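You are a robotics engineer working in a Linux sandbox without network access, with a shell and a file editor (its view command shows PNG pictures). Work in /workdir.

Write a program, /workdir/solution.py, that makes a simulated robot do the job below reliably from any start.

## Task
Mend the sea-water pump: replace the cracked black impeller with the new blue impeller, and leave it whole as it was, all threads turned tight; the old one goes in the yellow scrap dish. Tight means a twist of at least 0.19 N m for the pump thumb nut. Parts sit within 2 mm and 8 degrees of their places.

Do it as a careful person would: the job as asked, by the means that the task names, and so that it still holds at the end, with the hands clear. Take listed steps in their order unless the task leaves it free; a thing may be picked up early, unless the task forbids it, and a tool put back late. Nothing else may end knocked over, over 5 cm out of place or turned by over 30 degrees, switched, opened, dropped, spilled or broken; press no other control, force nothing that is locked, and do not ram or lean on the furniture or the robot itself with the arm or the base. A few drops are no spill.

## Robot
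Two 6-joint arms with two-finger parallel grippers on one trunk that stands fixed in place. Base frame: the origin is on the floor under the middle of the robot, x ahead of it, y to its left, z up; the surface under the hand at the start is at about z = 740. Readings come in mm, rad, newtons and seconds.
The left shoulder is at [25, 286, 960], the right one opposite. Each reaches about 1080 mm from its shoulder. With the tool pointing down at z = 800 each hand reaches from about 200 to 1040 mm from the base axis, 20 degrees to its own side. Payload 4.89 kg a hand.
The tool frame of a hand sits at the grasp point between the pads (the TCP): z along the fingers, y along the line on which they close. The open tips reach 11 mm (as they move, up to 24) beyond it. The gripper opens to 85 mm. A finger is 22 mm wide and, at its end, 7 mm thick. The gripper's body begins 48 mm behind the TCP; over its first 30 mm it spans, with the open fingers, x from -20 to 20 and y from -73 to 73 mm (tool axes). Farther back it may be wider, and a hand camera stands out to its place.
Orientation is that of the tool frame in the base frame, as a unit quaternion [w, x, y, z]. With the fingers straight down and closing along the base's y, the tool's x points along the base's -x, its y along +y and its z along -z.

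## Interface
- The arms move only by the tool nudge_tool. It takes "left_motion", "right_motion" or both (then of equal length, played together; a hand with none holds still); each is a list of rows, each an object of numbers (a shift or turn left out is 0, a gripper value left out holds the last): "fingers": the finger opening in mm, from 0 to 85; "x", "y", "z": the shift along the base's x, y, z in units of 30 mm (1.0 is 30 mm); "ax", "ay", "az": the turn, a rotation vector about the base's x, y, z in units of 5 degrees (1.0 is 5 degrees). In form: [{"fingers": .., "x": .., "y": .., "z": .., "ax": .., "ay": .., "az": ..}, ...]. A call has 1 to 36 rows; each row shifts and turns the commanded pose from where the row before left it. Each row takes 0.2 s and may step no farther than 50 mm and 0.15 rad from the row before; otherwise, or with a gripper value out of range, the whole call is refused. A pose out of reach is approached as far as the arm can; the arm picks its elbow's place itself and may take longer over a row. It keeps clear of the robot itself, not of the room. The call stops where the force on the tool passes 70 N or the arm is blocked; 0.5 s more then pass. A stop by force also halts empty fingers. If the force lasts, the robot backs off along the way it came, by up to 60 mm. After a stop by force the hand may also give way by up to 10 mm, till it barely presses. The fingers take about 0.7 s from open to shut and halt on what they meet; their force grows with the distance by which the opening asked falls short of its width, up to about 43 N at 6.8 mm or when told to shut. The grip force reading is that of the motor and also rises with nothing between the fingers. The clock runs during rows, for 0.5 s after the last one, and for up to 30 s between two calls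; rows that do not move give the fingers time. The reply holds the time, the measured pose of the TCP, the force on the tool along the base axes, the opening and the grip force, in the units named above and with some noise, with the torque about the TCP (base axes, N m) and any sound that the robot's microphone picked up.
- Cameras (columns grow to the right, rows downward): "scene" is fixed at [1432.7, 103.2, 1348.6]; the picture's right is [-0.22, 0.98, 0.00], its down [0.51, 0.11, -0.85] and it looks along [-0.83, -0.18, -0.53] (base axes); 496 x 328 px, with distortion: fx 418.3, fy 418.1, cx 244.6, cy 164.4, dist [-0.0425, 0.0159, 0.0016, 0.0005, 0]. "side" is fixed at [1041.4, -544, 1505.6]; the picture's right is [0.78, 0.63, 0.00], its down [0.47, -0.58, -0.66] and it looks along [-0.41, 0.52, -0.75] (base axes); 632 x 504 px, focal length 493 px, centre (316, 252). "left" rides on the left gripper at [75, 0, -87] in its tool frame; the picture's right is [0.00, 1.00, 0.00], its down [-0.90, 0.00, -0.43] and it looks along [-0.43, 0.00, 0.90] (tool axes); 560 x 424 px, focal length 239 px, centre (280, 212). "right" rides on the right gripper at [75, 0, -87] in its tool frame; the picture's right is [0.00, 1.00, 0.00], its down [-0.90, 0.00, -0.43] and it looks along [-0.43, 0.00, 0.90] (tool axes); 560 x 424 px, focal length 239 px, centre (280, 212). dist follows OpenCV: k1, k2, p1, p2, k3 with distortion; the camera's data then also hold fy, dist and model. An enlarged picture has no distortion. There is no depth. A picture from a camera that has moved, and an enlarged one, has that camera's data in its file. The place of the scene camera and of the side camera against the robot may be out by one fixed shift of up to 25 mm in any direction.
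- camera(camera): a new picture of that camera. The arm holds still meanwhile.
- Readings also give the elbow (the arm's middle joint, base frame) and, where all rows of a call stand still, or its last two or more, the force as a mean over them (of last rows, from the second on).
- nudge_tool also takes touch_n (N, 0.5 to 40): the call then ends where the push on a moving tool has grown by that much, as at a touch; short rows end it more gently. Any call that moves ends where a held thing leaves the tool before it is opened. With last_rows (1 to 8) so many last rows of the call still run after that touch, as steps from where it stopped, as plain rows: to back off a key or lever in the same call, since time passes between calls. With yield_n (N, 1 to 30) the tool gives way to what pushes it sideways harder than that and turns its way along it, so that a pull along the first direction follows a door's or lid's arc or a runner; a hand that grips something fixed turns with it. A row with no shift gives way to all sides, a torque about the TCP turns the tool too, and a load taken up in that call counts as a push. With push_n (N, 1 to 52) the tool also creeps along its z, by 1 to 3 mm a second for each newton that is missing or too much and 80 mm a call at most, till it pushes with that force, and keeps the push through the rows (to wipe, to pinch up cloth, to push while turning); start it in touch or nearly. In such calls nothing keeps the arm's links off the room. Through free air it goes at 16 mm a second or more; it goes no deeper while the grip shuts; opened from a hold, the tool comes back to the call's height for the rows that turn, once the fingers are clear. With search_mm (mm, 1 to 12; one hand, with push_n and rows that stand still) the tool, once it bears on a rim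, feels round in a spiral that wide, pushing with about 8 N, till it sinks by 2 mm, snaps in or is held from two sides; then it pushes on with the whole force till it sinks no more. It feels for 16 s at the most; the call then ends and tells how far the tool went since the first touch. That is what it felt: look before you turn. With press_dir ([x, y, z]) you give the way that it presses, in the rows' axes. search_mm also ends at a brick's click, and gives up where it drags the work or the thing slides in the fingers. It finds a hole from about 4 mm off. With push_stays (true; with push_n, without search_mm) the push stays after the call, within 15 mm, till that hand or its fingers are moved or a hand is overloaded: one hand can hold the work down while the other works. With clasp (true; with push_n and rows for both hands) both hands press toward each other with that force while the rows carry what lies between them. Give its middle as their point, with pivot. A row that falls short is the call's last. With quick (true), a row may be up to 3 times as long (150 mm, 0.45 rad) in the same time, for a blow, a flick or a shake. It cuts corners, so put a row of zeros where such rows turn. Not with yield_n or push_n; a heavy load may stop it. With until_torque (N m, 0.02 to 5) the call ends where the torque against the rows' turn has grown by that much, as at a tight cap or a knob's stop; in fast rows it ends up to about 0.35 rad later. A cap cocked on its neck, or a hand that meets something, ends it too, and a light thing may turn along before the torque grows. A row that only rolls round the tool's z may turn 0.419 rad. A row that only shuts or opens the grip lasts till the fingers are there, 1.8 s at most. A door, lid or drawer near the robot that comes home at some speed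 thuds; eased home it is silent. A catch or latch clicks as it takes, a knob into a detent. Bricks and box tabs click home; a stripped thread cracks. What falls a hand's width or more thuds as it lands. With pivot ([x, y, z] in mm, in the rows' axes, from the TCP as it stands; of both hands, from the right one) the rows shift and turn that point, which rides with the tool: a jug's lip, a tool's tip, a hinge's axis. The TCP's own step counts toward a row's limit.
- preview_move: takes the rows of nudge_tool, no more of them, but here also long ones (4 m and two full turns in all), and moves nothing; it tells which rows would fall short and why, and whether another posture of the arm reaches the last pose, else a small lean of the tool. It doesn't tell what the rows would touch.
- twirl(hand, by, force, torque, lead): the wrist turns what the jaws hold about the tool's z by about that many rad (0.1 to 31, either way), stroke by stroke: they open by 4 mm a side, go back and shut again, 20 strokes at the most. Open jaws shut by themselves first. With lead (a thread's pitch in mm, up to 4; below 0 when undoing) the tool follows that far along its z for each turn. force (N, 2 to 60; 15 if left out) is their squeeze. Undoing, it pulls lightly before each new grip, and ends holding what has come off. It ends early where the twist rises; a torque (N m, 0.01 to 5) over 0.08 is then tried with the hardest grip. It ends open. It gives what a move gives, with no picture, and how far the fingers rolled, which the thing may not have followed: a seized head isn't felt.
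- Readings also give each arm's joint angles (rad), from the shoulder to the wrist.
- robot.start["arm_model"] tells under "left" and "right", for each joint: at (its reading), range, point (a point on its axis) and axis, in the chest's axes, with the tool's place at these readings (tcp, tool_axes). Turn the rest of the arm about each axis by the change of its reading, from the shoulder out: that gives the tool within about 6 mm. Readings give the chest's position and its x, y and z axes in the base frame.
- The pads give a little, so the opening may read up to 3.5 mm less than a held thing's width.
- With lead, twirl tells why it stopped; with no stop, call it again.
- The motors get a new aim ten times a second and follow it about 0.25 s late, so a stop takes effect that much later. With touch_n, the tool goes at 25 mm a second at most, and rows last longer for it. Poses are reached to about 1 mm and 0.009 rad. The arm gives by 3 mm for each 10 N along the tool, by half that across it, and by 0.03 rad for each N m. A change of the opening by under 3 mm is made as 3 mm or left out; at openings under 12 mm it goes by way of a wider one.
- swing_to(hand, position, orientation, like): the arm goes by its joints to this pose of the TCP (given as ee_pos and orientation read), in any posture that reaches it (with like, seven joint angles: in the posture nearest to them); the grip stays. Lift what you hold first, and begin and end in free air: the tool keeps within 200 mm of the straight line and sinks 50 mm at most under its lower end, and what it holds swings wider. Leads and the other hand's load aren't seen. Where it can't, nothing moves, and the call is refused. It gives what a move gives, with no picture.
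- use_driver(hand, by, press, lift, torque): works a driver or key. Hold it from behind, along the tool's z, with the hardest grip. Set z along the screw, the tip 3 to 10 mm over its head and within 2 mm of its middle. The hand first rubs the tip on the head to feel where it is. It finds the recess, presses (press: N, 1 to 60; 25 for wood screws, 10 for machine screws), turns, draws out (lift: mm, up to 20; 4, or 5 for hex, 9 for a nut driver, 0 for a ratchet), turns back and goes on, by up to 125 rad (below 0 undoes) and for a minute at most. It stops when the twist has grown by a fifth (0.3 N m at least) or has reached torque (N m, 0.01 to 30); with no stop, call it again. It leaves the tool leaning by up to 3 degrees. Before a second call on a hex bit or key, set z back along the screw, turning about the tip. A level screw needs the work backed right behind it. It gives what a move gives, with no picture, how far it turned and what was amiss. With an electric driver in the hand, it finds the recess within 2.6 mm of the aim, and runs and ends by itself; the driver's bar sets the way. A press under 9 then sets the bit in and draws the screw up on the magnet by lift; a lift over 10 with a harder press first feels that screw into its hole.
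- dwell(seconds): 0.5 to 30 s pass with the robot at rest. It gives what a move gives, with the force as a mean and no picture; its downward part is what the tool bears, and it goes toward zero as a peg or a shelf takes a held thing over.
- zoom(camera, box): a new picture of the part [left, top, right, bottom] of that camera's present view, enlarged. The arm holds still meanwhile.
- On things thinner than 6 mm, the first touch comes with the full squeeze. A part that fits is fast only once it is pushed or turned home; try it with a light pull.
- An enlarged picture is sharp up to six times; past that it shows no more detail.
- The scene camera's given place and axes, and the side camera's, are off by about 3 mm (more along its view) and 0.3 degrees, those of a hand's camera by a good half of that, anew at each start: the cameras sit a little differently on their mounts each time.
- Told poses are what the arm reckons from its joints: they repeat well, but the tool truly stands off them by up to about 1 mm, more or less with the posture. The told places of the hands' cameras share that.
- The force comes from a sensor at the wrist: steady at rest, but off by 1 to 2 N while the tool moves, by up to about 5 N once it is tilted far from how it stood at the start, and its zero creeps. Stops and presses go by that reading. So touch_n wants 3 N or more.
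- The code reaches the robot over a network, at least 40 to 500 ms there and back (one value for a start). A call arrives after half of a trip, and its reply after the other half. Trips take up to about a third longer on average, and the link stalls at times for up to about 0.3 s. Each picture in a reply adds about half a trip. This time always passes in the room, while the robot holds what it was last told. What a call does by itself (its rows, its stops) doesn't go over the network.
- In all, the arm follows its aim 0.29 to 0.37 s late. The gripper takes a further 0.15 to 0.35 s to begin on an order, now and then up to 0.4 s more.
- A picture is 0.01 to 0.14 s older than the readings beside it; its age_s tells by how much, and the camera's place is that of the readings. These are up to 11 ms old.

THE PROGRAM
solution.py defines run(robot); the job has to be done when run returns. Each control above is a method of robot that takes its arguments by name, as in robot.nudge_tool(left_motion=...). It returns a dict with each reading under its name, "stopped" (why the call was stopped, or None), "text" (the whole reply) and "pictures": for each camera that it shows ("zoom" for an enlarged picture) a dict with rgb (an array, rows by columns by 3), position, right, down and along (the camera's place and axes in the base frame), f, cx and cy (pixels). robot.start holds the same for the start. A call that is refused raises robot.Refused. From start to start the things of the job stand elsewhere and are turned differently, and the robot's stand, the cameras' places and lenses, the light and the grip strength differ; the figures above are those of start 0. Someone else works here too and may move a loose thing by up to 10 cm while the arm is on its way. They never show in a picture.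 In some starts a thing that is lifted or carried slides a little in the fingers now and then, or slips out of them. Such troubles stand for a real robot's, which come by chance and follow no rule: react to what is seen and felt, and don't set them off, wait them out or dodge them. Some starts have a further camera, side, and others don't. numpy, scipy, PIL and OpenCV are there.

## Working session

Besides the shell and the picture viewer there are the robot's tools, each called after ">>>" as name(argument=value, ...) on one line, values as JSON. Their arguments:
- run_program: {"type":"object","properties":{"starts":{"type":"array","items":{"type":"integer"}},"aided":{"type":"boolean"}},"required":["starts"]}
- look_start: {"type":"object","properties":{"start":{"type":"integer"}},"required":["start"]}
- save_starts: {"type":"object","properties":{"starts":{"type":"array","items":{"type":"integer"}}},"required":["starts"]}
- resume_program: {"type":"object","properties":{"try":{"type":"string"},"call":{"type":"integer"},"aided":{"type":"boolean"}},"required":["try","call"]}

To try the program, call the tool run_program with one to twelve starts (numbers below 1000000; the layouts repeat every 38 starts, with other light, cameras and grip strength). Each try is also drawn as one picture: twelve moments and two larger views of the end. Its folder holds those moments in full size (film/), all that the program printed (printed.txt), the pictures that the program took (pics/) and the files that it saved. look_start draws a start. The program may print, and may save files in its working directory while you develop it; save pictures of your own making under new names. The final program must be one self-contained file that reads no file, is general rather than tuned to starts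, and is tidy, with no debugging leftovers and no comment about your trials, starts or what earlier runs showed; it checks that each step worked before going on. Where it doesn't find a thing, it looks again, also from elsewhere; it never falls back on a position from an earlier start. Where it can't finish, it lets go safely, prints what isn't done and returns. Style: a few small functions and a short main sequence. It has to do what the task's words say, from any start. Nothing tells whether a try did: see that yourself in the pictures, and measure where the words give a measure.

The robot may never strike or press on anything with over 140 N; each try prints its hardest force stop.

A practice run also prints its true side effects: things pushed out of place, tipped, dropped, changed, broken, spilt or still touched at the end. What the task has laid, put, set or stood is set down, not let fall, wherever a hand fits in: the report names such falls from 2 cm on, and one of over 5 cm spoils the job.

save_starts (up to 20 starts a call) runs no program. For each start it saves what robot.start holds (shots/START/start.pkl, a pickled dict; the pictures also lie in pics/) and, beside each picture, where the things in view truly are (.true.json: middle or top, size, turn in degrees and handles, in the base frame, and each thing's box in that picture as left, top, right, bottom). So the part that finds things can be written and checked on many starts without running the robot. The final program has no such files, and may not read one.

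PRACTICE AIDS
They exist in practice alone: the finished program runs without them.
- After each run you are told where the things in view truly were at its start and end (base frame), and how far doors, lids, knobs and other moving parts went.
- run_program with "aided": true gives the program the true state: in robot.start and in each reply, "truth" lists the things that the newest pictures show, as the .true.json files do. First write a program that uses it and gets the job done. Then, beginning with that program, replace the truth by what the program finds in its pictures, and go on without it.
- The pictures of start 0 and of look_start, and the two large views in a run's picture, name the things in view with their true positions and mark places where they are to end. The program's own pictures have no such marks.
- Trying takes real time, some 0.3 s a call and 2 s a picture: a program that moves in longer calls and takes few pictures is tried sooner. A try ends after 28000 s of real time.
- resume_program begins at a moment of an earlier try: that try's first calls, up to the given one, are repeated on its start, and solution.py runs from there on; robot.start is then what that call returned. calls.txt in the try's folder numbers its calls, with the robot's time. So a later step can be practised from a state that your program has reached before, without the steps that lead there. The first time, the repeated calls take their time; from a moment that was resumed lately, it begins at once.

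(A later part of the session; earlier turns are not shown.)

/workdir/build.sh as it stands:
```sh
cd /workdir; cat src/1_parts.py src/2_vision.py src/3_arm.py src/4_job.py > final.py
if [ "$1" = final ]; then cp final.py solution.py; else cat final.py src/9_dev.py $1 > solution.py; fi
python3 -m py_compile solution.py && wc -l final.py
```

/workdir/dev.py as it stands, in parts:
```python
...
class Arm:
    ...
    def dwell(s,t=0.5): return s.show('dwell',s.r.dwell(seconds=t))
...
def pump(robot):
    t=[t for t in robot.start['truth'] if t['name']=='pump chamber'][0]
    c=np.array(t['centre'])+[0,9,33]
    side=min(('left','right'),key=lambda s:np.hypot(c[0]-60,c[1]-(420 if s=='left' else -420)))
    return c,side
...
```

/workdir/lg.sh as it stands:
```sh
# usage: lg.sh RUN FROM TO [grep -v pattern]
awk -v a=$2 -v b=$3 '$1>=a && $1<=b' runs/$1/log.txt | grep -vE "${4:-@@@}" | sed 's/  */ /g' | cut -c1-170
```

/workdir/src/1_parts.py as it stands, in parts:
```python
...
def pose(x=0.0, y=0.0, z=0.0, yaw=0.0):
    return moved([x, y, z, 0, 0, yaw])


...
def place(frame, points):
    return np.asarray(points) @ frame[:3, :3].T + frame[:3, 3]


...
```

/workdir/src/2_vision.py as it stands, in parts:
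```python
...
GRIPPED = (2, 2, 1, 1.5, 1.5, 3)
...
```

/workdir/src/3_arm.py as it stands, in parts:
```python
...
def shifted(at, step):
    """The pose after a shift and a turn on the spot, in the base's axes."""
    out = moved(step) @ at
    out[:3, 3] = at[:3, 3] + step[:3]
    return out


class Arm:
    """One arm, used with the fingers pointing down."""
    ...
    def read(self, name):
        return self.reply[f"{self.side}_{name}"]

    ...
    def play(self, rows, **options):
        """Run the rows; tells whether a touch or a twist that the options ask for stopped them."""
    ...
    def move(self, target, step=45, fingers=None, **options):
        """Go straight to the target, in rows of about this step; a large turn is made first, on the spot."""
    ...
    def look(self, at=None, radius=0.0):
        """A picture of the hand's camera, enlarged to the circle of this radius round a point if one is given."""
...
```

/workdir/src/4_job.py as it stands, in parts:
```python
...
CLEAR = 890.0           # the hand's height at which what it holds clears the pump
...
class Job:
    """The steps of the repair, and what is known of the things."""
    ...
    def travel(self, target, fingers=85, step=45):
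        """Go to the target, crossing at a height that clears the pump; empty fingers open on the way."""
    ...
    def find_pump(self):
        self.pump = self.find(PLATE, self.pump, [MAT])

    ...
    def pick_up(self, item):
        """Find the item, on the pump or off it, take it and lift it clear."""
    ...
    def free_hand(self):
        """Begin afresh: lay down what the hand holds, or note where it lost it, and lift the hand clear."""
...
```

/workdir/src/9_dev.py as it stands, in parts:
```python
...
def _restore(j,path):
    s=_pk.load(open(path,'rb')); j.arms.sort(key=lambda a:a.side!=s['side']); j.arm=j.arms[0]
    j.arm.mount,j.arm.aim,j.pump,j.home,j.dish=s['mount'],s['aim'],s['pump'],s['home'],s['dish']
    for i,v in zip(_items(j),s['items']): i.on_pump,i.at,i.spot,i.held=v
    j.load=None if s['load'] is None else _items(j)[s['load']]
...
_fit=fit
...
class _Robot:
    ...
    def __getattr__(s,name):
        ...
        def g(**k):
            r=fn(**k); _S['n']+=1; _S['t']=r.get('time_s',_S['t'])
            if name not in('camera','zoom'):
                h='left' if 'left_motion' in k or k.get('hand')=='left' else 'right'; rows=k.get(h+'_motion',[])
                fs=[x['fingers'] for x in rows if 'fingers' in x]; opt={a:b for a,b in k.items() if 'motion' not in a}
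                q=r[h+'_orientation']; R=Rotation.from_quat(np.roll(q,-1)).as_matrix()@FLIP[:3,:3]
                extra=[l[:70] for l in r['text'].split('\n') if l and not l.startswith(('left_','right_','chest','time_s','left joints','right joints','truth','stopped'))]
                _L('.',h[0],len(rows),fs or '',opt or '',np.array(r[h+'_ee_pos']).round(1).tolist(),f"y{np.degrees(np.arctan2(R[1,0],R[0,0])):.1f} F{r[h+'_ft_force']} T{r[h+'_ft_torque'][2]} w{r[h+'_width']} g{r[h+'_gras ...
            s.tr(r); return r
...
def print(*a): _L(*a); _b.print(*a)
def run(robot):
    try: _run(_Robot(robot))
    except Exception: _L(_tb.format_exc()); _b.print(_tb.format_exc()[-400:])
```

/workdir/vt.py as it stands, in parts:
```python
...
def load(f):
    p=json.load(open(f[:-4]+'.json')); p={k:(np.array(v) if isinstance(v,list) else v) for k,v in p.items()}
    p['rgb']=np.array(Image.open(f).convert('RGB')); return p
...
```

```bash
cd /workdir && sh lg.sh 019_start7 178 275 'match|find|lift_off|> |< ' | cut -c1-130; grep -h " fit " runs/019*/log.txt | sed 's/  */ /g' | cut -c1-150
```

```text
 179 372.7 . r 2 [52] [628.0, -48.6, 889.5] y13.9 F[0.3, -0.2, 0.0] T-0.01 w52.1 g0.1 
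 180 373.9 . r 2 [52] [628.2, -48.5, 806.4] y13.9 F[0.0, -0.2, 0.2] T0.02 w52.1 g0.0 
 181 376.0 . r 7 {'touch_n': 6} [628.6, -48.4, 776.3] y13.9 F[0.8, -0.3, -0.1] T0.02 w52.1 g0.1 
 182 377.6 . r 1 [39] [628.0, -49.1, 777.2] y13.9 F[0.5, -1.0, 1.0] T-0.01 w39.7 g2.2 
 182 377.6 TRUE new blue impeller (628, -50, 760, -76, 0)
 183 379.3 . r 5 [627.4, -48.7, 889.8] y13.9 F[0.3, -0.2, -0.9] T-0.01 w39.1 g1.5 
 183 379.3 TRUE new blue impeller (627, -49, 872, -76, 0)
 184 381.6 . r 8 [816.1, -145.8, 889.9] y0.3 F[-0.5, -0.1, -0.4] T0.0 w39.1 g0.8 
 184 381.6 TRUE new blue impeller (816, -146, 872, -90, 0)
 186 384.1 . r 6 [795.2, -145.6, 889.4] y89.9 F[0.3, -0.5, -0.8] T0.01 w39.1 g1.4 
 186 384.1 TRUE new blue impeller (795, -146, 872, 0, 0)
 187 385.2 . r 2 [795.4, -145.3, 856.6] y90.4 F[0.2, -0.3, 0.3] T0.02 w39.1 g1.8 
 187 385.2 TRUE new blue impeller (796, -146, 839, 0, 0)
 188 385.2 Trouble: the new impeller has slid in the fingers.
 189 386.5 . r 2 [795.5, -145.3, 889.5] y90.4 F[0.2, -0.6, -0.9] T-0.01 w39.1 g1.5 
 189 386.5 TRUE new blue impeller (796, -146, 872, 0, 0)
 190 389.1 . r 9 [665.4, -115.4, 1029.4] y0.2 F[0.1, 0.1, -1.0] T-0.01 w39.1 g1.1 
 190 389.1 TRUE new blue impeller (665, -116, 1012, -90, 0)
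 192 391.2 . r 6 [663.7, -52.1, 889.7] y-29.5 F[0.0, -0.7, 0.3] T0.01 w39.1 g1.7 
 192 391.2 TRUE new blue impeller (664, -52, 872, -120, 0)
 193 392.5 . r 3 [664.0, -51.9, 812.5] y-29.4 F[0.2, -0.3, -0.2] T0.0 w39.1 g1.3 
 193 392.5 TRUE new blue impeller (663, -52, 795, -120, 0)
 194 394.5 . r 6 {'touch_n': 5} [663.5, -52.0, 786.7] y-29.4 F[0.2, -0.4, 0.0] T-0.01 w39.1 g1.1 
 194 394.5 TRUE new blue impeller (663, -52, 769, -120, 0)
 195 396.4 . r 6 {'touch_n': 4} [663.6, -51.9, 777.2] y-29.4 F[0.3, -0.6, 1.3] T0.01 w39.1 g1.7 
 195 396.4 TRUE new blue impeller (663, -52, 760, -120, 0)
 196 397.8 . r 1 [52] [663.7, -52.1, 776.1] y-29.4 F[0.6, -0.3, 0.7] T0.0 w52.4 g0.0 
 197 399.7 . r 6 [663.6, -52.1, 889.6] y-29.4 F[0.2, -0.4, -0.1] T-0.02 w52.4 g0.0 
 198 401.3 . r 4 [85] [684.0, -52.2, 889.3] y-0.0 F[-0.4, -0.6, -0.5] T-0.04 w85.2 g0.0 
 200 403.9 . r 4 [52] [664.2, -52.4, 889.8] y-29.4 F[1.1, -0.1, -0.3] T-0.02 w52.4 g0.1 
 201 405.0 . r 2 [52] [664.0, -52.7, 806.0] y-29.3 F[0.7, -0.3, -0.2] T0.02 w52.4 g0.1 
 202 407.0 . r 6 {'touch_n': 6} [664.2, -52.6, 777.3] y-29.3 F[0.3, -0.5, 0.3] T0.0 w52.4 g0.2 
 203 408.3 . r 1 [39] [664.2, -52.5, 777.8] y-29.3 F[0.4, 0.2, 1.7] T0.0 w39.7 g1.5 
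 204 410.1 . r 5 [664.0, -53.0, 890.9] y-29.3 F[-0.3, -0.6, -1.0] T-0.01 w39.7 g0.8 
 204 410.1 TRUE new blue impeller (663, -53, 873, -120, 0)
 205 412.0 . r 6 [815.9, -145.9, 890.4] y0.0 F[-0.4, 0.4, 0.1] T0.01 w39.7 g1.2 
 205 412.0 TRUE new blue impeller (815, -146, 872, -90, 0)
 207 414.2 . r 5 [796.4, -145.4, 890.6] y90.3 F[0.5, -0.4, 0.1] T0.01 w39.7 g1.3 
 207 414.2 TRUE new blue impeller (796, -147, 873, 0, 0)
 208 415.3 . r 2 [796.1, -145.3, 858.1] y90.3 F[0.4, -0.2, -0.4] T0.01 w39.7 g1.3 
 208 415.3 TRUE new blue impeller (796, -147, 840, 0, 0)
 209 415.3 Trouble: the new impeller has slid in the fingers.
 210 416.7 . r 2 [796.1, -145.3, 890.7] y90.2 F[0.5, -0.2, -0.4] T-0.01 w39.7 g1.4 
 210 416.7 TRUE new blue impeller (796, -147, 873, 0, 0)
 211 419.8 . r 12 [664.6, -52.9, 890.1] y-29.5 F[0.4, -0.6, -0.4] T0.0 w39.7 g1.4 
 211 419.8 TRUE new blue impeller (664, -53, 872, -120, 0)
 212 421.2 . r 3 [664.5, -52.9, 813.6] y-29.5 F[-0.1, -0.2, -0.1] T-0.01 w39.7 g1.3 
 212 421.2 TRUE new blue impeller (664, -53, 796, -120, 0)
 213 422.9 . r 5 {'touch_n': 5} [664.7, -52.6, 788.8] y-29.5 F[0.0, -0.3, 0.0] T0.01 w39.7 g1.2 
 213 422.9 TRUE new blue impeller (664, -52, 771, -120, 0)
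 214 424.7 . r 5 {'touch_n': 4} [664.4, -52.7, 778.2] y-29.5 F[0.2, -0.1, -0.1] T0.02 w39.7 g1.7 
 214 424.7 TRUE new blue impeller (663, -53, 760, -120, 0)
 215 426.0 . r 1 [52] [664.4, -52.7, 778.2] y-29.5 F[0.3, -0.1, 0.1] T0.02 w52.4 g0.0 
 216 428.0 . r 6 [664.1, -52.8, 890.8] y-29.5 F[0.1, -0.4, -1.1] T-0.01 w52.4 g0.0 
 217 429.5 . r 4 [85] [684.0, -52.5, 891.0] y0.1 F[-0.1, -1.3, -0.5] T0.0 w85.2 g0.1 
 219 431.9 . r 4 [52] [664.4, -53.4, 890.9] y-29.8 F[0.4, -0.3, -0.3] T-0.01 w52.4 g0.0 
 220 433.1 . r 2 [52] [665.1, -52.8, 807.9] y-29.7 F[0.2, -0.3, 0.5] T0.01 w52.4 g0.1 
 221 435.2 . r 7 {'touch_n': 6} [663.3, -52.9, 776.7] y-29.7 F[0.1, -0.1, -0.2] T0.01 w52.4 g0.1 
 222 436.8 . r 1 [39] [663.3, -52.9, 777.1] y-29.7 F[-0.1, -0.8, 2.4] T-0.02 w37.5 g2.7 
 223 438.5 . r 5 [662.5, -53.1, 890.4] y-29.7 F[0.4, -0.5, -0.8] T-0.01 w37.2 g1.6 
 223 438.5 TRUE new blue impeller (663, -53, 873, -120, 0)
 224 440.4 . r 6 [814.8, -146.3, 889.8] y-0.0 F[-0.3, -0.9, -0.4] T-0.02 w37.2 g1.6 
 224 440.4 TRUE new blue impeller (814, -147, 872, -90, 0)
 226 442.7 . r 5 [794.8, -146.1, 889.0] y90.2 F[0.3, -0.1, 0.1] T-0.01 w37.2 g2.6 
 226 442.7 TRUE new blue impeller (795, -147, 872, 0, 0)
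 227 443.9 . r 2 [795.0, -146.3, 856.9] y90.1 F[0.5, -0.6, 0.5] T-0.01 w37.2 g2.3 
 227 443.9 TRUE new blue impeller (795, -147, 839, 0, 0)
 228 443.9 Trouble: the new impeller has slid in the fingers.
 229 445.2 . r 2 [794.9, -146.2, 889.5] y90.1 F[-0.3, -0.1, -1.1] T-0.02 w37.2 g2.5 
 229 445.2 TRUE new blue impeller (795, -147, 872, 0, 0)
 230 448.5 . r 12 [662.4, -52.5, 890.2] y-29.5 F[-0.2, -0.6, -0.5] T0.01 w37.2 g2.1 
 230 448.5 TRUE new blue impeller (662, -53, 873, -120, 0)
 231 449.8 . r 3 [662.3, -52.8, 811.7] y-29.5 F[0.0, -0.3, -0.7] T0.01 w37.2 g2.0 
 231 449.8 TRUE new blue impeller (662, -53, 794, -120, 0)
 232 451.8 . r 6 {'touch_n': 5} [662.2, -52.8, 786.5] y-29.5 F[0.9, -0.2, 0.0] T0.01 w37.2 g2.2 
 232 451.8 TRUE new blue impeller (662, -53, 769, -120, 0)
 233 453.5 . r 5 {'touch_n': 4} [662.2, -52.7, 777.3] y-29.5 F[-0.1, -0.2, 1.5] T0.0 w37.5 g2.2 
 233 453.5 TRUE new blue impeller (662, -53, 760, -120, 0)
 234 454.6 . r 1 [52] [662.1, -52.9, 776.3] y-29.5 F[0.1, -0.5, 0.3] T0.01 w52.4 g0.1 
 235 456.6 . r 6 [662.1, -52.7, 889.4] y-29.5 F[-0.3, 0.0, -0.7] T-0.01 w52.4 g0.1 
 236 458.2 . r 4 [85] [682.8, -52.7, 889.5] y-0.0 F[-0.4, -0.3, 0.0] T-0.01 w85.2 g0.0 
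 238 460.5 . r 4 [52] [662.0, -54.2, 889.7] y-29.8 F[0.7, -0.4, 0.1] T0.0 w52.4 g0.1 
 239 461.6 . r 2 [52] [662.1, -53.5, 806.4] y-29.7 F[0.1, -0.4, -0.4] T0.0 w52.4 g0.0 
 240 463.8 . r 7 {'touch_n': 6} [661.4, -53.9, 776.0] y-29.7 F[0.1, -0.4, 0.8] T-0.02 w52.4 g0.0 
 241 465.5 . r 1 [39] [661.4, -53.8, 776.4] y-29.7 F[0.1, -0.4, 0.0] T0.0 w39.7 g1.3 
 242 467.3 . r 5 [661.1, -53.9, 889.6] y-29.7 F[-0.1, -1.0, -0.8] T0.0 w39.7 g1.3 
 242 467.3 TRUE new blue impeller (661, -54, 873, -120, 0)
 243 469.2 . r 6 [815.5, -146.0, 888.8] y-0.1 F[0.1, -0.3, -0.6] T0.01 w39.7 g0.9 
 243 469.2 TRUE new blue impeller (815, -146, 872, -90, 0)
 245 471.4 . r 5 [795.6, -146.1, 888.8] y90.0 F[0.3, -0.7, 0.3] T0.0 w39.7 g1.4 
 245 471.4 TRUE new blue impeller (796, -147, 872, 0, 0)
 246 472.5 . r 2 [795.9, -146.2, 855.7] y89.9 F[0.3, -0.4, 0.2] T0.01 w39.7 g1.4 
 246 472.5 TRUE new blue impeller (796, -147, 839, 0, 0)
 248 473.7 . r 1 [795.0, -145.2, 851.9] y89.9 F[0.0, -0.7, 0.3] T0.01 w39.7 g1.5 
 248 473.7 TRUE new blue impeller (795, -146, 835, 0, 0)
 249 474.6 . r 1 [796.7, -145.1, 847.5] y89.8 F[-0.2, -0.8, 0.2] T-0.01 w39.7 g1.4 
 249 474.6 TRUE new blue impeller (797, -146, 831, 0, 1)
 250 476.8 . r 12 {'touch_n': 4} [795.6, -145.0, 837.2] y89.8 F[0.3, -0.3, 0.4] T0.01 w41.2 g13.1 STOP the force on the tool chang
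 250 476.8 TRUE new blue impeller (795, -146, 823, 0, 2)
 251 476.8 Trouble: the new impeller has slid in the fingers.
 252 479.6 . r 6 {'touch_n': 30} [795.6, -145.2, 863.3] y89.8 F[0.1, -0.5, -1.2] T-0.02 w44.3 g31.2 
 252 479.6 TRUE new blue impeller (796, -146, 850, 0, 2)
 253 480.7 . r 2 [795.6, -145.1, 891.0] y89.8 F[0.1, -0.6, -0.8] T-0.02 w44.3 g32.0 
 253 480.7 TRUE new blue impeller (796, -146, 877, 0, 2)
 254 483.9 . r 12 [664.4, -52.1, 890.9] y-29.7 F[0.7, -0.5, -0.3] T0.01 w44.3 g31.5 
 254 483.9 TRUE new blue impeller (664, -52, 877, -120, 2)
 255 485.2 . r 3 [664.7, -52.2, 812.9] y-29.7 F[0.2, 0.0, -0.3] T0.02 w44.3 g31.6 
 255 485.2 TRUE new blue impeller (664, -52, 799, -120, 2)
 255 485.2 Trouble: the new impeller is no longer in the fingers.
 256 486.6 . r 1 [52] [664.6, -52.3, 812.8] y-29.7 F[0.4, -0.2, 0.2] T0.02 w52.1 g0.1 
 256 486.6 TRUE new blue impeller (665, -51, 760, -120, 0)
 257 488.1 . r 4 [664.2, -52.4, 891.0] y-29.7 F[0.3, -0.4, -0.7] T-0.02 w52.1 g0.1 
 258 489.6 . r 4 [85] [684.8, -52.6, 890.9] y0.2 F[-0.2, -0.4, -0.6] T0.01 w85.2 g0.0 
 260 492.1 . r 4 [52] [665.9, -51.2, 890.6] y-29.4 F[0.6, -0.2, -0.3] T-0.01 w52.1 g0.2 
 261 493.2 . r 2 [52] [665.2, -51.0, 807.6] y-29.3 F[0.4, 0.0, 0.7] T0.0 w52.1 g0.0 
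 262 495.4 . r 7 {'touch_n': 6} [665.5, -50.9, 778.0] y-29.8 F[0.2, -0.4, 0.5] T0.0 w52.1 g0.1 
 263 501.1 . r 1 [39] [665.3, -51.0, 778.5] y-29.8 F[0.0, 0.0, 1.3] T0.0 w39.7 g1.5 
 264 502.8 . r 5 [665.4, -50.9, 891.0] y-29.8 F[0.4, -0.3, -0.7] T0.0 w39.7 g1.1 
 264 502.8 TRUE new blue impeller (665, -51, 872, -120, 0)
 265 504.8 . r 6 [816.6, -145.2, 890.8] y-0.1 F[0.4, -0.4, -0.5] T0.01 w39.7 g1.7 
 265 504.8 TRUE new blue impeller (816, -146, 872, -90, 0)
 267 507.0 . r 5 [796.7, -145.5, 890.5] y89.5 F[0.0, -0.8, -0.2] T0.0 w39.7 g1.5 
 267 507.0 TRUE new blue impeller (797, -146, 872, 0, 0)
 268 508.1 . r 2 [796.6, -145.7, 858.9] y89.4 F[0.1, -0.2, 0.0] T0.01 w39.7 g1.7 
 268 508.1 TRUE new blue impeller (797, -146, 840, 0, 0)
 270 509.2 . r 1 [795.9, -144.9, 854.3] y89.9 F[-0.1, -0.5, 0.3] T0.01 w39.7 g1.4 
 270 509.2 TRUE new blue impeller (796, -145, 836, 0, 0)
 271 510.2 . r 1 [795.7, -144.9, 850.6] y89.4 F[0.5, -0.3, 0.0] T0.01 w39.7 g1.8 
 271 510.2 TRUE new blue impeller (796, -145, 832, -1, 1)
 272 512.4 . r 14 {'touch_n': 4} [795.5, -144.8, 839.6] y90.0 F[-0.2, -0.1, -0.2] T0.0 w43.7 g15.8 STOP the force on the tool chan
 272 512.4 TRUE new blue impeller (795, -145, 824, 0, 2)
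 274 514.9 . r 8 {'touch_n': 15} [795.4, -145.0, 826.5] y90.1 F[-1.0, 3.1, 2.9] T0.02 w44.3 g31.1 
 274 514.9 TRUE new blue impeller (795, -146, 811, 0, 2)
 275 516.9 . r 1 [52] [795.4, -145.0, 826.5] y90.1 F[0.0, -0.5, 0.3] T0.01 w52.4 g0.1 
 275 516.9 TRUE new blue impeller (795, -145, 806, 0, 0)
 188 416.6 fit <796.7 -94.3 828.2 y-0.2 t0.3> (<797.1 -95.0 828.5 y-0.3 t0.2> 0.69) [ 0.38 -0.69 0.29 0.18 -0.08 -0.04]
 192 421.2 fit <795.7 -93.7 812.7 y0.2 t0.2> (<796.1 -94.2 814.1 y-0.0 t1.1> 0.72) [ 0.4 -0.47 1.37 0.01 -1.09 -0.21]
 210 448.3 fit <796.9 -93.7 848.5 y0.1> (<796.6 -93.8 848.8 y0.1 t0.3> 0.78) [-0.32 -0.12 0.32 -0.1 -0.27 -0.01]
 230 480.4 fit <795.8 -95.1 848.6 y0.0 t0.1> (<795.6 -94.7 848.7 y0.1> 0.59) [-0.21 0.38 0.07 0.11 -0.03 0.02]
 250 510.2 fit <830.3 -76.1 848.5 y14.8 t0.2> (<830.2 -76.0 848.7 y14.9 t0.5> 0.80) [-0.12 0.14 0.19 -0. -0.33 0.13]
 291 607.7 fit <796.4 -132.4 848.4 y15.0 t0.4> (<796.1 -132.6 848.9 y14.9 t0.9> 0.80) [-0.37 -0.19 0.52 0.14 -0.51 -0.08]
 332 709.5 fit <762.7 -74.4 849.4 y14.6 t0.2> (<762.2 -74.6 849.3 y14.8 t0.5> 0.82) [-0.5 -0.26 -0.09 0.18 -0.29 0.13]
 196 397.9 fit <830.6 8.4 829.5 y-180.0 t0.2> (<830.4 8.9 829.6 y180.0 t0.5> 0.11) [-0.2 0.56 0.07 0.2 0.31 -0.03]
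 191 383.9 fit <795.0 6.3 829.2 y-179.9 t0.3> (<794.9 7.3 829.6 y-179.0 t0.6> 0.76) [-0.03 1.01 0.38 0.48 0.06 0.84]
 195 387.7 fit <795.0 6.7 812.0 y179.9 t0.7> (<795.1 6.4 812.3 y-180.0 t0.4> 0.79) [ 0.08 -0.26 0.38 -0.46 -0.12 0.09]
 213 410.7 fit <794.9 7.0 849.5 y0.1> (<794.6 6.9 848.2 y0.3 t0.7> 0.19) [-0.32 -0.09 -1.29 -0.12 0.73 0.29]
 232 435.7 fit <794.8 6.4 848.5 y0.2> (<794.6 7.0 848.8 y0.1 t0.2> 0.68) [-0.19 0.67 0.28 0.17 -0.09 -0.08]
 252 464.5 fit <795.7 7.4 848.8 y-0.0 t0.1> (<795.6 7.8 848.7 y-0.1> 0.53) [-0.17 0.39 -0.08 0.01 0.1 -0.07]
 272 490.4 fit <829.0 24.7 848.2 y-14.9 t0.1> (<829.1 25.2 849.1 y-14.9 t0.8> 0.79) [ 0.1 0.54 0.94 -0.77 -0.48 0.05]
 313 582.7 fit <793.9 -32.7 849.2 y-14.7 t0.3> (<793.7 -31.7 849.3 y-14.6 t0.4> 0.78) [-0.15 0.96 0.05 0.33 -0.33 0.14]
 188 385.2 fit <795.5 -145.2 828.4 y0.3 t0.1> (<794.7 -144.5 828.1 y0.3 t0.9> 0.27) [-0.81 0.74 -0.28 -0.86 -0.04 0.02]
 209 415.3 fit <796.1 -145.6 829.3 y0.0 t0.2> (<795.3 -144.8 829.0 y-0.1 t0.5> 0.25) [-0.77 0.85 -0.27 -0.27 -0.07 -0.15]
 228 443.9 fit <795.1 -145.9 828.8 y-0.1 t0.2> (<794.5 -145.3 828.8 y0.0 t0.7> 0.26) [-0.6 0.66 -0. -0.88 -0.09 0.09]
 247 472.5 fit <796.1 -145.7 828.3 y-0.1 t0.3> (<796.3 -147.6 828.5 y-0.1 t0.2> 0.78) [ 0.25 -1.91 0.21 -0.15 0.18 -0.03]
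 251 476.8 fit <795.6 -145.5 808.9 y-0.2 t0.8> (<796.3 -143.9 809.8 y0.1 t1.4> 0.59) [ 0.69 1.56 0.88 0.57 -2.09 0.28]
 269 508.1 fit <796.6 -145.4 829.4 y-0.6 t0.2> (<797.3 -146.6 830.0 y-0.5 t0.2> 0.76) [ 0.76 -1.13 0.6 -0.08 0.02 0.14]
 273 512.4 fit <796.3 -144.5 809.8 y0.2 t0.7> (<796.5 -145.8 813.1 y-0.1 t1.9> 0.74) [ 0.25 -1.3 3.36 -0.81 -1.69 -0.3 ]
 291 537.2 fit <796.2 -144.3 849.3 y0.1 t0.1> (<796.3 -144.9 849.1 y0.1 t0.1> 0.84) [ 0.1 -0.56 -0.22 -0.06 -0. -0.05]
 311 566.2 fit <796.7 -145.8 848.4 y0.0> (<797.2 -146.2 848.2 y0.2 t0.1> 0.64) [ 0.42 -0.43 -0.16 0.07 0.12 0.13]
 331 593.8 fit <829.7 -125.9 848.6 y14.9 t0.4> (<829.9 -126.6 848.8 y15.0 t0.7> 0.84) [ 0.2 -0.68 0.19 -0.16 -0.22 0.12]
 372 690.7 fit <795.4 -184.0 849.2 y15.3 t0.2> (<796.2 -184.2 848.5 y15.6 t0.4> 0.87) [ 0.81 -0.17 -0.69 0.48 -0.23 0.38]
 413 792.7 fit <762.2 -125.6 849.0 y14.5 t0.1> (<762.2 -126.4 849.2 y14.3 t0.3> 0.85) [-0.04 -0.83 0.2 -0.19 0.02 -0.18]
```

```bash
cd /workdir && grep -h "< calibrate" runs/019*/log.txt | sed 's/  */ /g'; sh lg.sh 019_start7 8 22 '^ *[0-9]+ +[0-9.]+ +\. ' | grep match; sh lg.sh 019_start7 174 270 | grep -E "< find|pick_up None|fit|match new" | cut -c1-140;  ls runs/019_start7/pics | grep zoom.png | tr '\n' ' ' | cut -c300-900; ls runs/019_start6/pics | grep png | tail -22 | tr '\n' ' '
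```

```text
 12 20.7 < calibrate None pump <794.0 -94.6 749.0 y-0.0> mount [ 0.39 0.71 1.8 0.06 0.02 -0.01]
 14 24.3 < calibrate None pump <797.0 55.2 749.0 y0.2> mount [-0.04 1. -3.04 0.04 -0.09 -0.05]
 28 34.3 < calibrate None pump <896.5 -97.5 749.0 y-0.0> mount [ 1.02 -0.3 -2.56 -0.01 0.01 -0.01]
 13 20.8 < calibrate None pump <844.7 4.9 749.0 y-0.1> mount [ 0.96 -0.68 -0.39 -0.08 0.09 0.03]
 13 22.2 < calibrate None pump <794.3 5.7 749.0 y0.1> mount [-0.11 0.63 -0.05 -0.02 0.02 0.03]
 12 16.8 < calibrate None pump <793.7 -144.8 749.0 y0.0> mount [ 0.12 0.49 2.1 -0.02 0.02 0.01]
 8 11.4 match thumb nut r 12 (<762.3 -127.1 827.7 y13.0> 0.83) 0.1s
 8 11.4 match thumb nut r 12 (<796.0 -185.6 827.5 y12.9> 0.88) 0.1s
 8 11.4 match thumb nut r 12 (<829.8 -127.1 827.7 y13.0> 0.92) 0.1s
 10 14.5 match thumb nut r 12 (<762.0 -124.4 827.6 y13.0> 0.81) 0.1s
 10 14.5 match thumb nut r 12 (<795.8 -182.8 827.6 y12.9> 0.83) 0.1s
 10 14.5 match thumb nut r 12 (<829.6 -124.5 827.3 y13.0> 0.81) 0.1s
 12 16.8 match thumb nut r 12 (<760.3 -126.1 828.2 y-2.0> 0.88) 0.1s
 12 16.8 match thumb nut r 12 (<794.2 -184.5 827.8 y12.9> 0.87) 0.1s
 12 16.8 match thumb nut r 12 (<828.0 -126.0 827.8 y12.9> 0.91) 0.1s
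 14 18.1 match pump r 20 (<795.3 -145.2 749.0 y-180.0> 0.86) 0.3s
 18 22.3 match pump r 20 (<795.4 -145.4 749.0 y-180.0> 0.86) 0.3s
 19 22.3 match thumb nut r 6 (<761.9 -125.9 826.1 y13.0> 0.96) 0.1s
 176 367.9 match new impeller r 261 (<628.7 -46.6 740.0 y44.0> 0.74) 0.5s
 178 370.1 match new impeller r 20 (<627.9 -48.2 749.0 y43.8> 0.99) 0.6s
 178 370.1 < find <627.9 -48.2 749.0 y-16.2> 
 183 379.3 < pick_up None held <0.1 0.0 -28.2 y-90.1 t0.2>
 185 381.6 < find <795.7 -145.2 749.0 y0.1> 
 185 381.6 < find_pump None pump <795.7 -145.2 749.0 y0.1>
 188 385.2 fit <795.5 -145.2 828.4 y0.3 t0.1> (<794.7 -144.5 828.1 y0.3 t0.9> 0.27) [-0.81 0.74 -0.28 -0.86 -0.04 0.02]
 199 401.3 match new impeller r 20 (<663.9 -52.5 749.0 y0.4> 0.99) 0.8s
 199 401.3 < find <663.9 -52.5 749.0 y-119.6> 
 204 410.1 < pick_up None held <-0.5 0.0 -28.8 y-90.3 t0.5>
 206 412.0 < find <795.7 -145.2 749.0 y0.0> 
 206 412.0 < find_pump None pump <795.7 -145.2 749.0 y0.0>
 209 415.3 fit <796.1 -145.6 829.3 y0.0 t0.2> (<795.3 -144.8 829.0 y-0.1 t0.5> 0.25) [-0.77 0.85 -0.27 -0.27 -0.07 -0.15]
 218 429.5 match new impeller r 20 (<663.9 -52.5 749.0 y0.2> 0.99) 0.7s
 218 429.5 < find <663.9 -52.5 749.0 y-119.8> 
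 223 438.5 < pick_up None held <0.4 0.0 -28.1 y-90.2 t0.3>
 225 440.4 < find <795.7 -145.2 749.0 y0.1> 
 225 440.4 < find_pump None pump <795.7 -145.2 749.0 y0.1>
 228 443.9 fit <795.1 -145.9 828.8 y-0.1 t0.2> (<794.5 -145.3 828.8 y0.0 t0.7> 0.26) [-0.6 0.66 -0. -0.88 -0.09 0.09]
 237 458.2 match new impeller r 20 (<662.3 -53.3 749.0 y0.3> 1.00) 0.6s
 237 458.2 < find <662.3 -53.3 749.0 y-119.7> 
 242 467.3 < pick_up None held <0.6 0.0 -27.4 y-90.0 t0.1>
 244 469.2 < find <796.0 -145.1 749.0 y0.0> 
 244 469.2 < find_pump None pump <796.0 -145.1 749.0 y0.0>
 247 472.5 fit <796.1 -145.7 828.3 y-0.1 t0.3> (<796.3 -147.6 828.5 y-0.1 t0.2> 0.78) [ 0.25 -1.91 0.21 -0.15 0.18 -0.03]
 251 476.8 fit <795.6 -145.5 808.9 y-0.2 t0.8> (<796.3 -143.9 809.8 y0.1 t1.4> 0.59) [ 0.69 1.56 0.88 0.57 -2.09 0.28]
 259 489.6 match new impeller r 20 (<665.5 -51.2 749.0 y0.3> 1.00) 0.7s
 259 489.6 < find <665.5 -51.2 749.0 y-119.7> 
 264 502.8 < pick_up None held <0.5 0.0 -29.5 y-90.0 t0.5>
 266 504.8 < find <796.1 -145.4 749.0 y0.1> 
 266 504.8 < find_pump None pump <796.1 -145.4 749.0 y0.1>
 269 508.1 fit <796.6 -145.4 829.4 y-0.6 t0.2> (<797.3 -146.6 830.0 y-0.5 t0.2> 0.76) [ 0.76 -1.13 0.6 -0.08 0.02 0.14]
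200_zoom.png 209_zoom.png 210_zoom.png 214_zoom.png 221_zoom.png 225_zoom.png 236_zoom.png 244_zoom.png 247_zoom.png 257_zoom.png 264_zoom.png 267_zoom.png 277_zoom.png 284_zoom.png 287_zoom.png 291_zoom.png 300_zoom.png 308_zoom.png 311_zoom.png 315_zoom.png 320_zoom.png 321_zoom.png 323_zoom.png 331_zoom.png 334_zoom.png 341_zoom.png 342_zoom.png 344_zoom.png 352_zoom.png 355_zoom.png 362_zoom.png 363_zoom.png 365_zoom.png 373_zoom.png 376_zoom.png 406_zoom.png 407_zoom.png 409_zoom.png 416_zoom.png 419_zoom.png 450_zoom.png 451_zoom.png 453_zoom.png 460_zoom.png 463_zoom.png 493_zoom.png 494
343_zoom.png 344_zoom.png 346_zoom.png 353_zoom.png 356_zoom.png 387_zoom.png 388_zoom.png 390_zoom.png 399_zoom.png 401_left.png 403_left.png 405_left.png 407_zoom.png 409_left.png 411_zoom.png 413_left.png 416_zoom.png 418_zoom.png 425_zoom.png 432_zoom.png 439_zoom.png 447_zoom.png 
```

```bash
cd /workdir && cat >> src/9_dev.py <<'E'
def _job(robot,run,call):
    """a Job as it was after that call of that run"""
    now=robot.start; n=int(run.split('start')[1].split('_')[0])
    robot.start=_pk.load(open(f'/workdir/shots/{n}/start.pkl','rb'))
    j=Job(robot); robot.start=now
    for a in j.arms: a.reply.update(now); a.aim=a.hand
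    _restore(j,f'/workdir/runs/{run}/state_{call}.pkl'); _S['job']=j; _S['n']=call
    return j
_play=Arm.play
def _play2(self,rows,**o):
    aim=self.aim
    for row in rows: aim=shifted(aim,self.UNITS*[row.get(k,0) for k in self.KEYS])
    _S['aim']=aim; _S['step']=max(np.linalg.norm([30*r.get(k,0) for k in 'xyz']) for r in rows)
    return _play(self,rows,**o)
Arm.play=_play2
E
python3 - <<'E'
p='/workdir/src/9_dev.py'; s=open(p).read()
s=s.replace("""'STOP '+r['stopped'].split('): ')[-1][:40] if r['stopped'] else '',extra or '')""","""'STOP '+r['stopped'].split('): ')[-1][:40] if r['stopped'] else 'e'+str((np.array(r[h+'_ee_pos'])-_S['aim'][:3,3]).round(1).tolist()).replace(' ','')+f" s{_S['step']:.0f}" if name=='nudge_tool' else '',extra or '')""")
open(p,'w').write(s)
E
ls runs/019_start7/state_* | tr '\n' ' '; cat > x1.py <<'E'
def _run(robot):
    j=_job(robot,'019_start7',174); arm=j.arm
    def chk(tag):
        item,hand=j.load,arm.hand; part,guess=item.part,hand@item.held
        part=replace(part,outline=part.outline*[(arm.read('width')-.4)/44.1,1,1,1,1])
        view=arm.look(place(guess,[0,0,22]),28)
        at,sh=max((_fit(view,part,g,GRIPPED) for g in [hand@pose(dx)@item.held for dx in (-2,-1,0,1)]),key=lambda f:f[1])
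        rel=np.linalg.inv(hand)@at; d=rel[:3,3]-item.held[:3,3]; ray=np.array([.63,0,-.78])
        print(tag,'share %.2f'%sh,d,'x if z fixed %.2f'%(d[0]+d[2]*.63/.78),'w',arm.read('width'))
    for k in range(2):
        j.pick_up(j.new); chk('lifted')
        j.find_pump(); chk('over pump')
        for yaw in (90,0,-90,30):
            j.travel(pose(*j.pump[:2,3],CLEAR,yaw)); chk(f'yaw {yaw}')
        j.travel(pose(*j.pump[:2,3],858,30),step=20); chk('hover')
        robot.dwell(seconds=10); chk('dwell')
        j.new.spot=j.new.at
        j.free_hand()
    # landing statistics
    rng=np.random.default_rng(0); base=pose(*j.pump[:2,3]+[-100,60],880)
    for k in range(6):
        t=pose(*rng.uniform(-30,30,2),0)@base; arm.move(pose(z=90)@t); arm.move(t); arm.play([{}]); arm.play([{}]); arm.move(pose(z=-6)@t); arm.move(pose(z=-10)@t); arm.move(pose(z=-30)@t,2,touch_n=4); arm.play([{}])
E
sh build.sh x1.py
```

```text
runs/019_start7/state_102.pkl runs/019_start7/state_110.pkl runs/019_start7/state_12.pkl runs/019_start7/state_121.pkl runs/019_start7/state_129.pkl runs/019_start7/state_14.pkl runs/019_start7/state_140.pkl runs/019_start7/state_148.pkl runs/019_start7/state_163.pkl runs/019_start7/state_174.pkl runs/019_start7/state_183.pkl runs/019_start7/state_204.pkl runs/019_start7/state_223.pkl runs/019_start7/state_242.pkl runs/019_start7/state_264.pkl runs/019_start7/state_279.pkl runs/019_start7/state_286.pkl runs/019_start7/state_299.pkl runs/019_start7/state_306.pkl runs/019_start7/state_319.pkl runs/019_start7/state_326.pkl runs/019_start7/state_360.pkl runs/019_start7/state_367.pkl runs/019_start7/state_38.pkl runs/019_start7/state_4.pkl runs/019_start7/state_401.pkl runs/019_start7/state_408.pkl runs/019_start7/state_442.pkl runs/019_start7/state_458.pkl runs/019_start7/state_46.pkl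 runs/019_start7/state_474.pkl runs/019_start7/state_490.pkl runs/019_start7/state_493.pkl runs/019_start7/state_494.pkl runs/019_start7/state_70.pkl runs/019_start7/state_78.pkl 848 final.py
```

>>> resume_program(try="019_start7", call=174, aided=true)

```text
start 7: the program ran to its end; ended at 523 s after 110 calls; force stops 0; side effects: none; picture: runs/020_start7/film.png
truly, at the start (base frame, mm): new blue impeller middle [627.0, -48.0, 760.0], turned -76.0 degrees; pump chamber middle [795.0, -154.0, 808.0], turned 180.0 degrees; pump cover middle [795.0, -154.0, 830.0], turned 180.0 degrees; pump thumb nut middle [795.0, -184.0, 833.0], turned 180.0 degrees; pump thumb nut middle [829.0, -126.0, 833.0], turned 180.0 degrees; pump thumb nut middle [761.0, -126.0, 833.0], turned 180.0 degrees; yellow scrap dish inside top [495.0, -140.0, 753.0], turned 180.0 degrees; pump leaflet middle [821.0, -417.0, 873.0], turned -176.0 degrees; yellow scrap dish middle [495.0, -140.0, 761.0], turned 180.0 degrees; pump pedestal middle [795.0, -145.0, 793.0], turned 180.0 degrees; pump kit board middle [795.0, -120.0, 744.0], turned 180.0 degrees
truly, at the end (base frame, mm): new blue impeller middle [628.0, -49.0, 760.0], turned -76.0 degrees; pump chamber middle [546.0, -29.0, 762.0], turned -180.0 degrees; pump cover middle [622.0, -146.0, 758.0], turned -180.0 degrees; pump thumb nut middle [720.0, -37.0, 756.0], turned 93.0 degrees; pump thumb nut middle [816.0, -7.0, 756.0], turned 88.0 degrees; pump thumb nut middle [766.0, -19.0, 756.0], turned 88.0 degrees; cracked black impeller middle [496.0, -141.0, 764.0], turned 120.0 degrees; yellow scrap dish inside top [495.0, -140.0, 753.0], turned 180.0 degrees; pump pedestal middle [795.0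, -145.0, 793.0], turned 180.0 degrees; pump kit board middle [795.0, -120.0, 744.0], turned 180.0 degrees; yellow scrap dish middle [495.0, -140.0, 761.0], turned 180.0 degrees; pump leaflet middle [821.0, -417.0, 873.0], turned -176.0 degrees
lifted share 0.82 [-0.99 -0.47  0.97] x if z fixed -0.20 w 39.1
over pump share 0.78 [-1.47 -0.39  0.93] x if z fixed -0.73 w 39.1
yaw 90 share 0.79 [-2.18 -0.53  1.12] x if z fixed -1.28 w 39.1
yaw 0 share 0.78 [-1.06 -0.36  0.82] x if z fixed -0.39 w 39.1
yaw -90 share 0.73 [-1.52  0.79  1.08] x if z fixed -0.65 w 39.1
yaw 30 share 0.77 [-1.33 -0.61  1.08] x if z fixed -0.46 w 39.1
hover share 0.76 [-1.49 -0.54  1.12] x if z fixed -0.58 w 39.1
dwell share 0.76 [-1.56 -0.5   1.34] x if z fixed -0.48 w 39.1
lifted share 0.74 [-0.38 -0.69  0.58] x if z fixed 0.09 w 39.7
over pump share 0.80 [-0.22 -0.62  0.51] x if z fixed 0.19 w 39.7
yaw 90 share 0.76 [-1.28 -0.81  0.98] x if z fixed -0.49 w 39.7
yaw 0 share 0.76 [-0.32 -0.84  0.48] x if z fixed 0.08 w 39.7
yaw -90 share 0.74 [-0.32  0.87  0.53] x if z fixed 0.11 w 39.7
yaw 30 share 0.76 [-0.64 -1.08  0.63] x if z fixed -0.14 w 39.7
hover share 0.78 [-0.28 -0.64  0.67] x if z fixed 0.27 w 39.7
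dwell share 0.77 [-0.26 -0.61  0.8 ] x if z fixed 0.39 w 39.7
```

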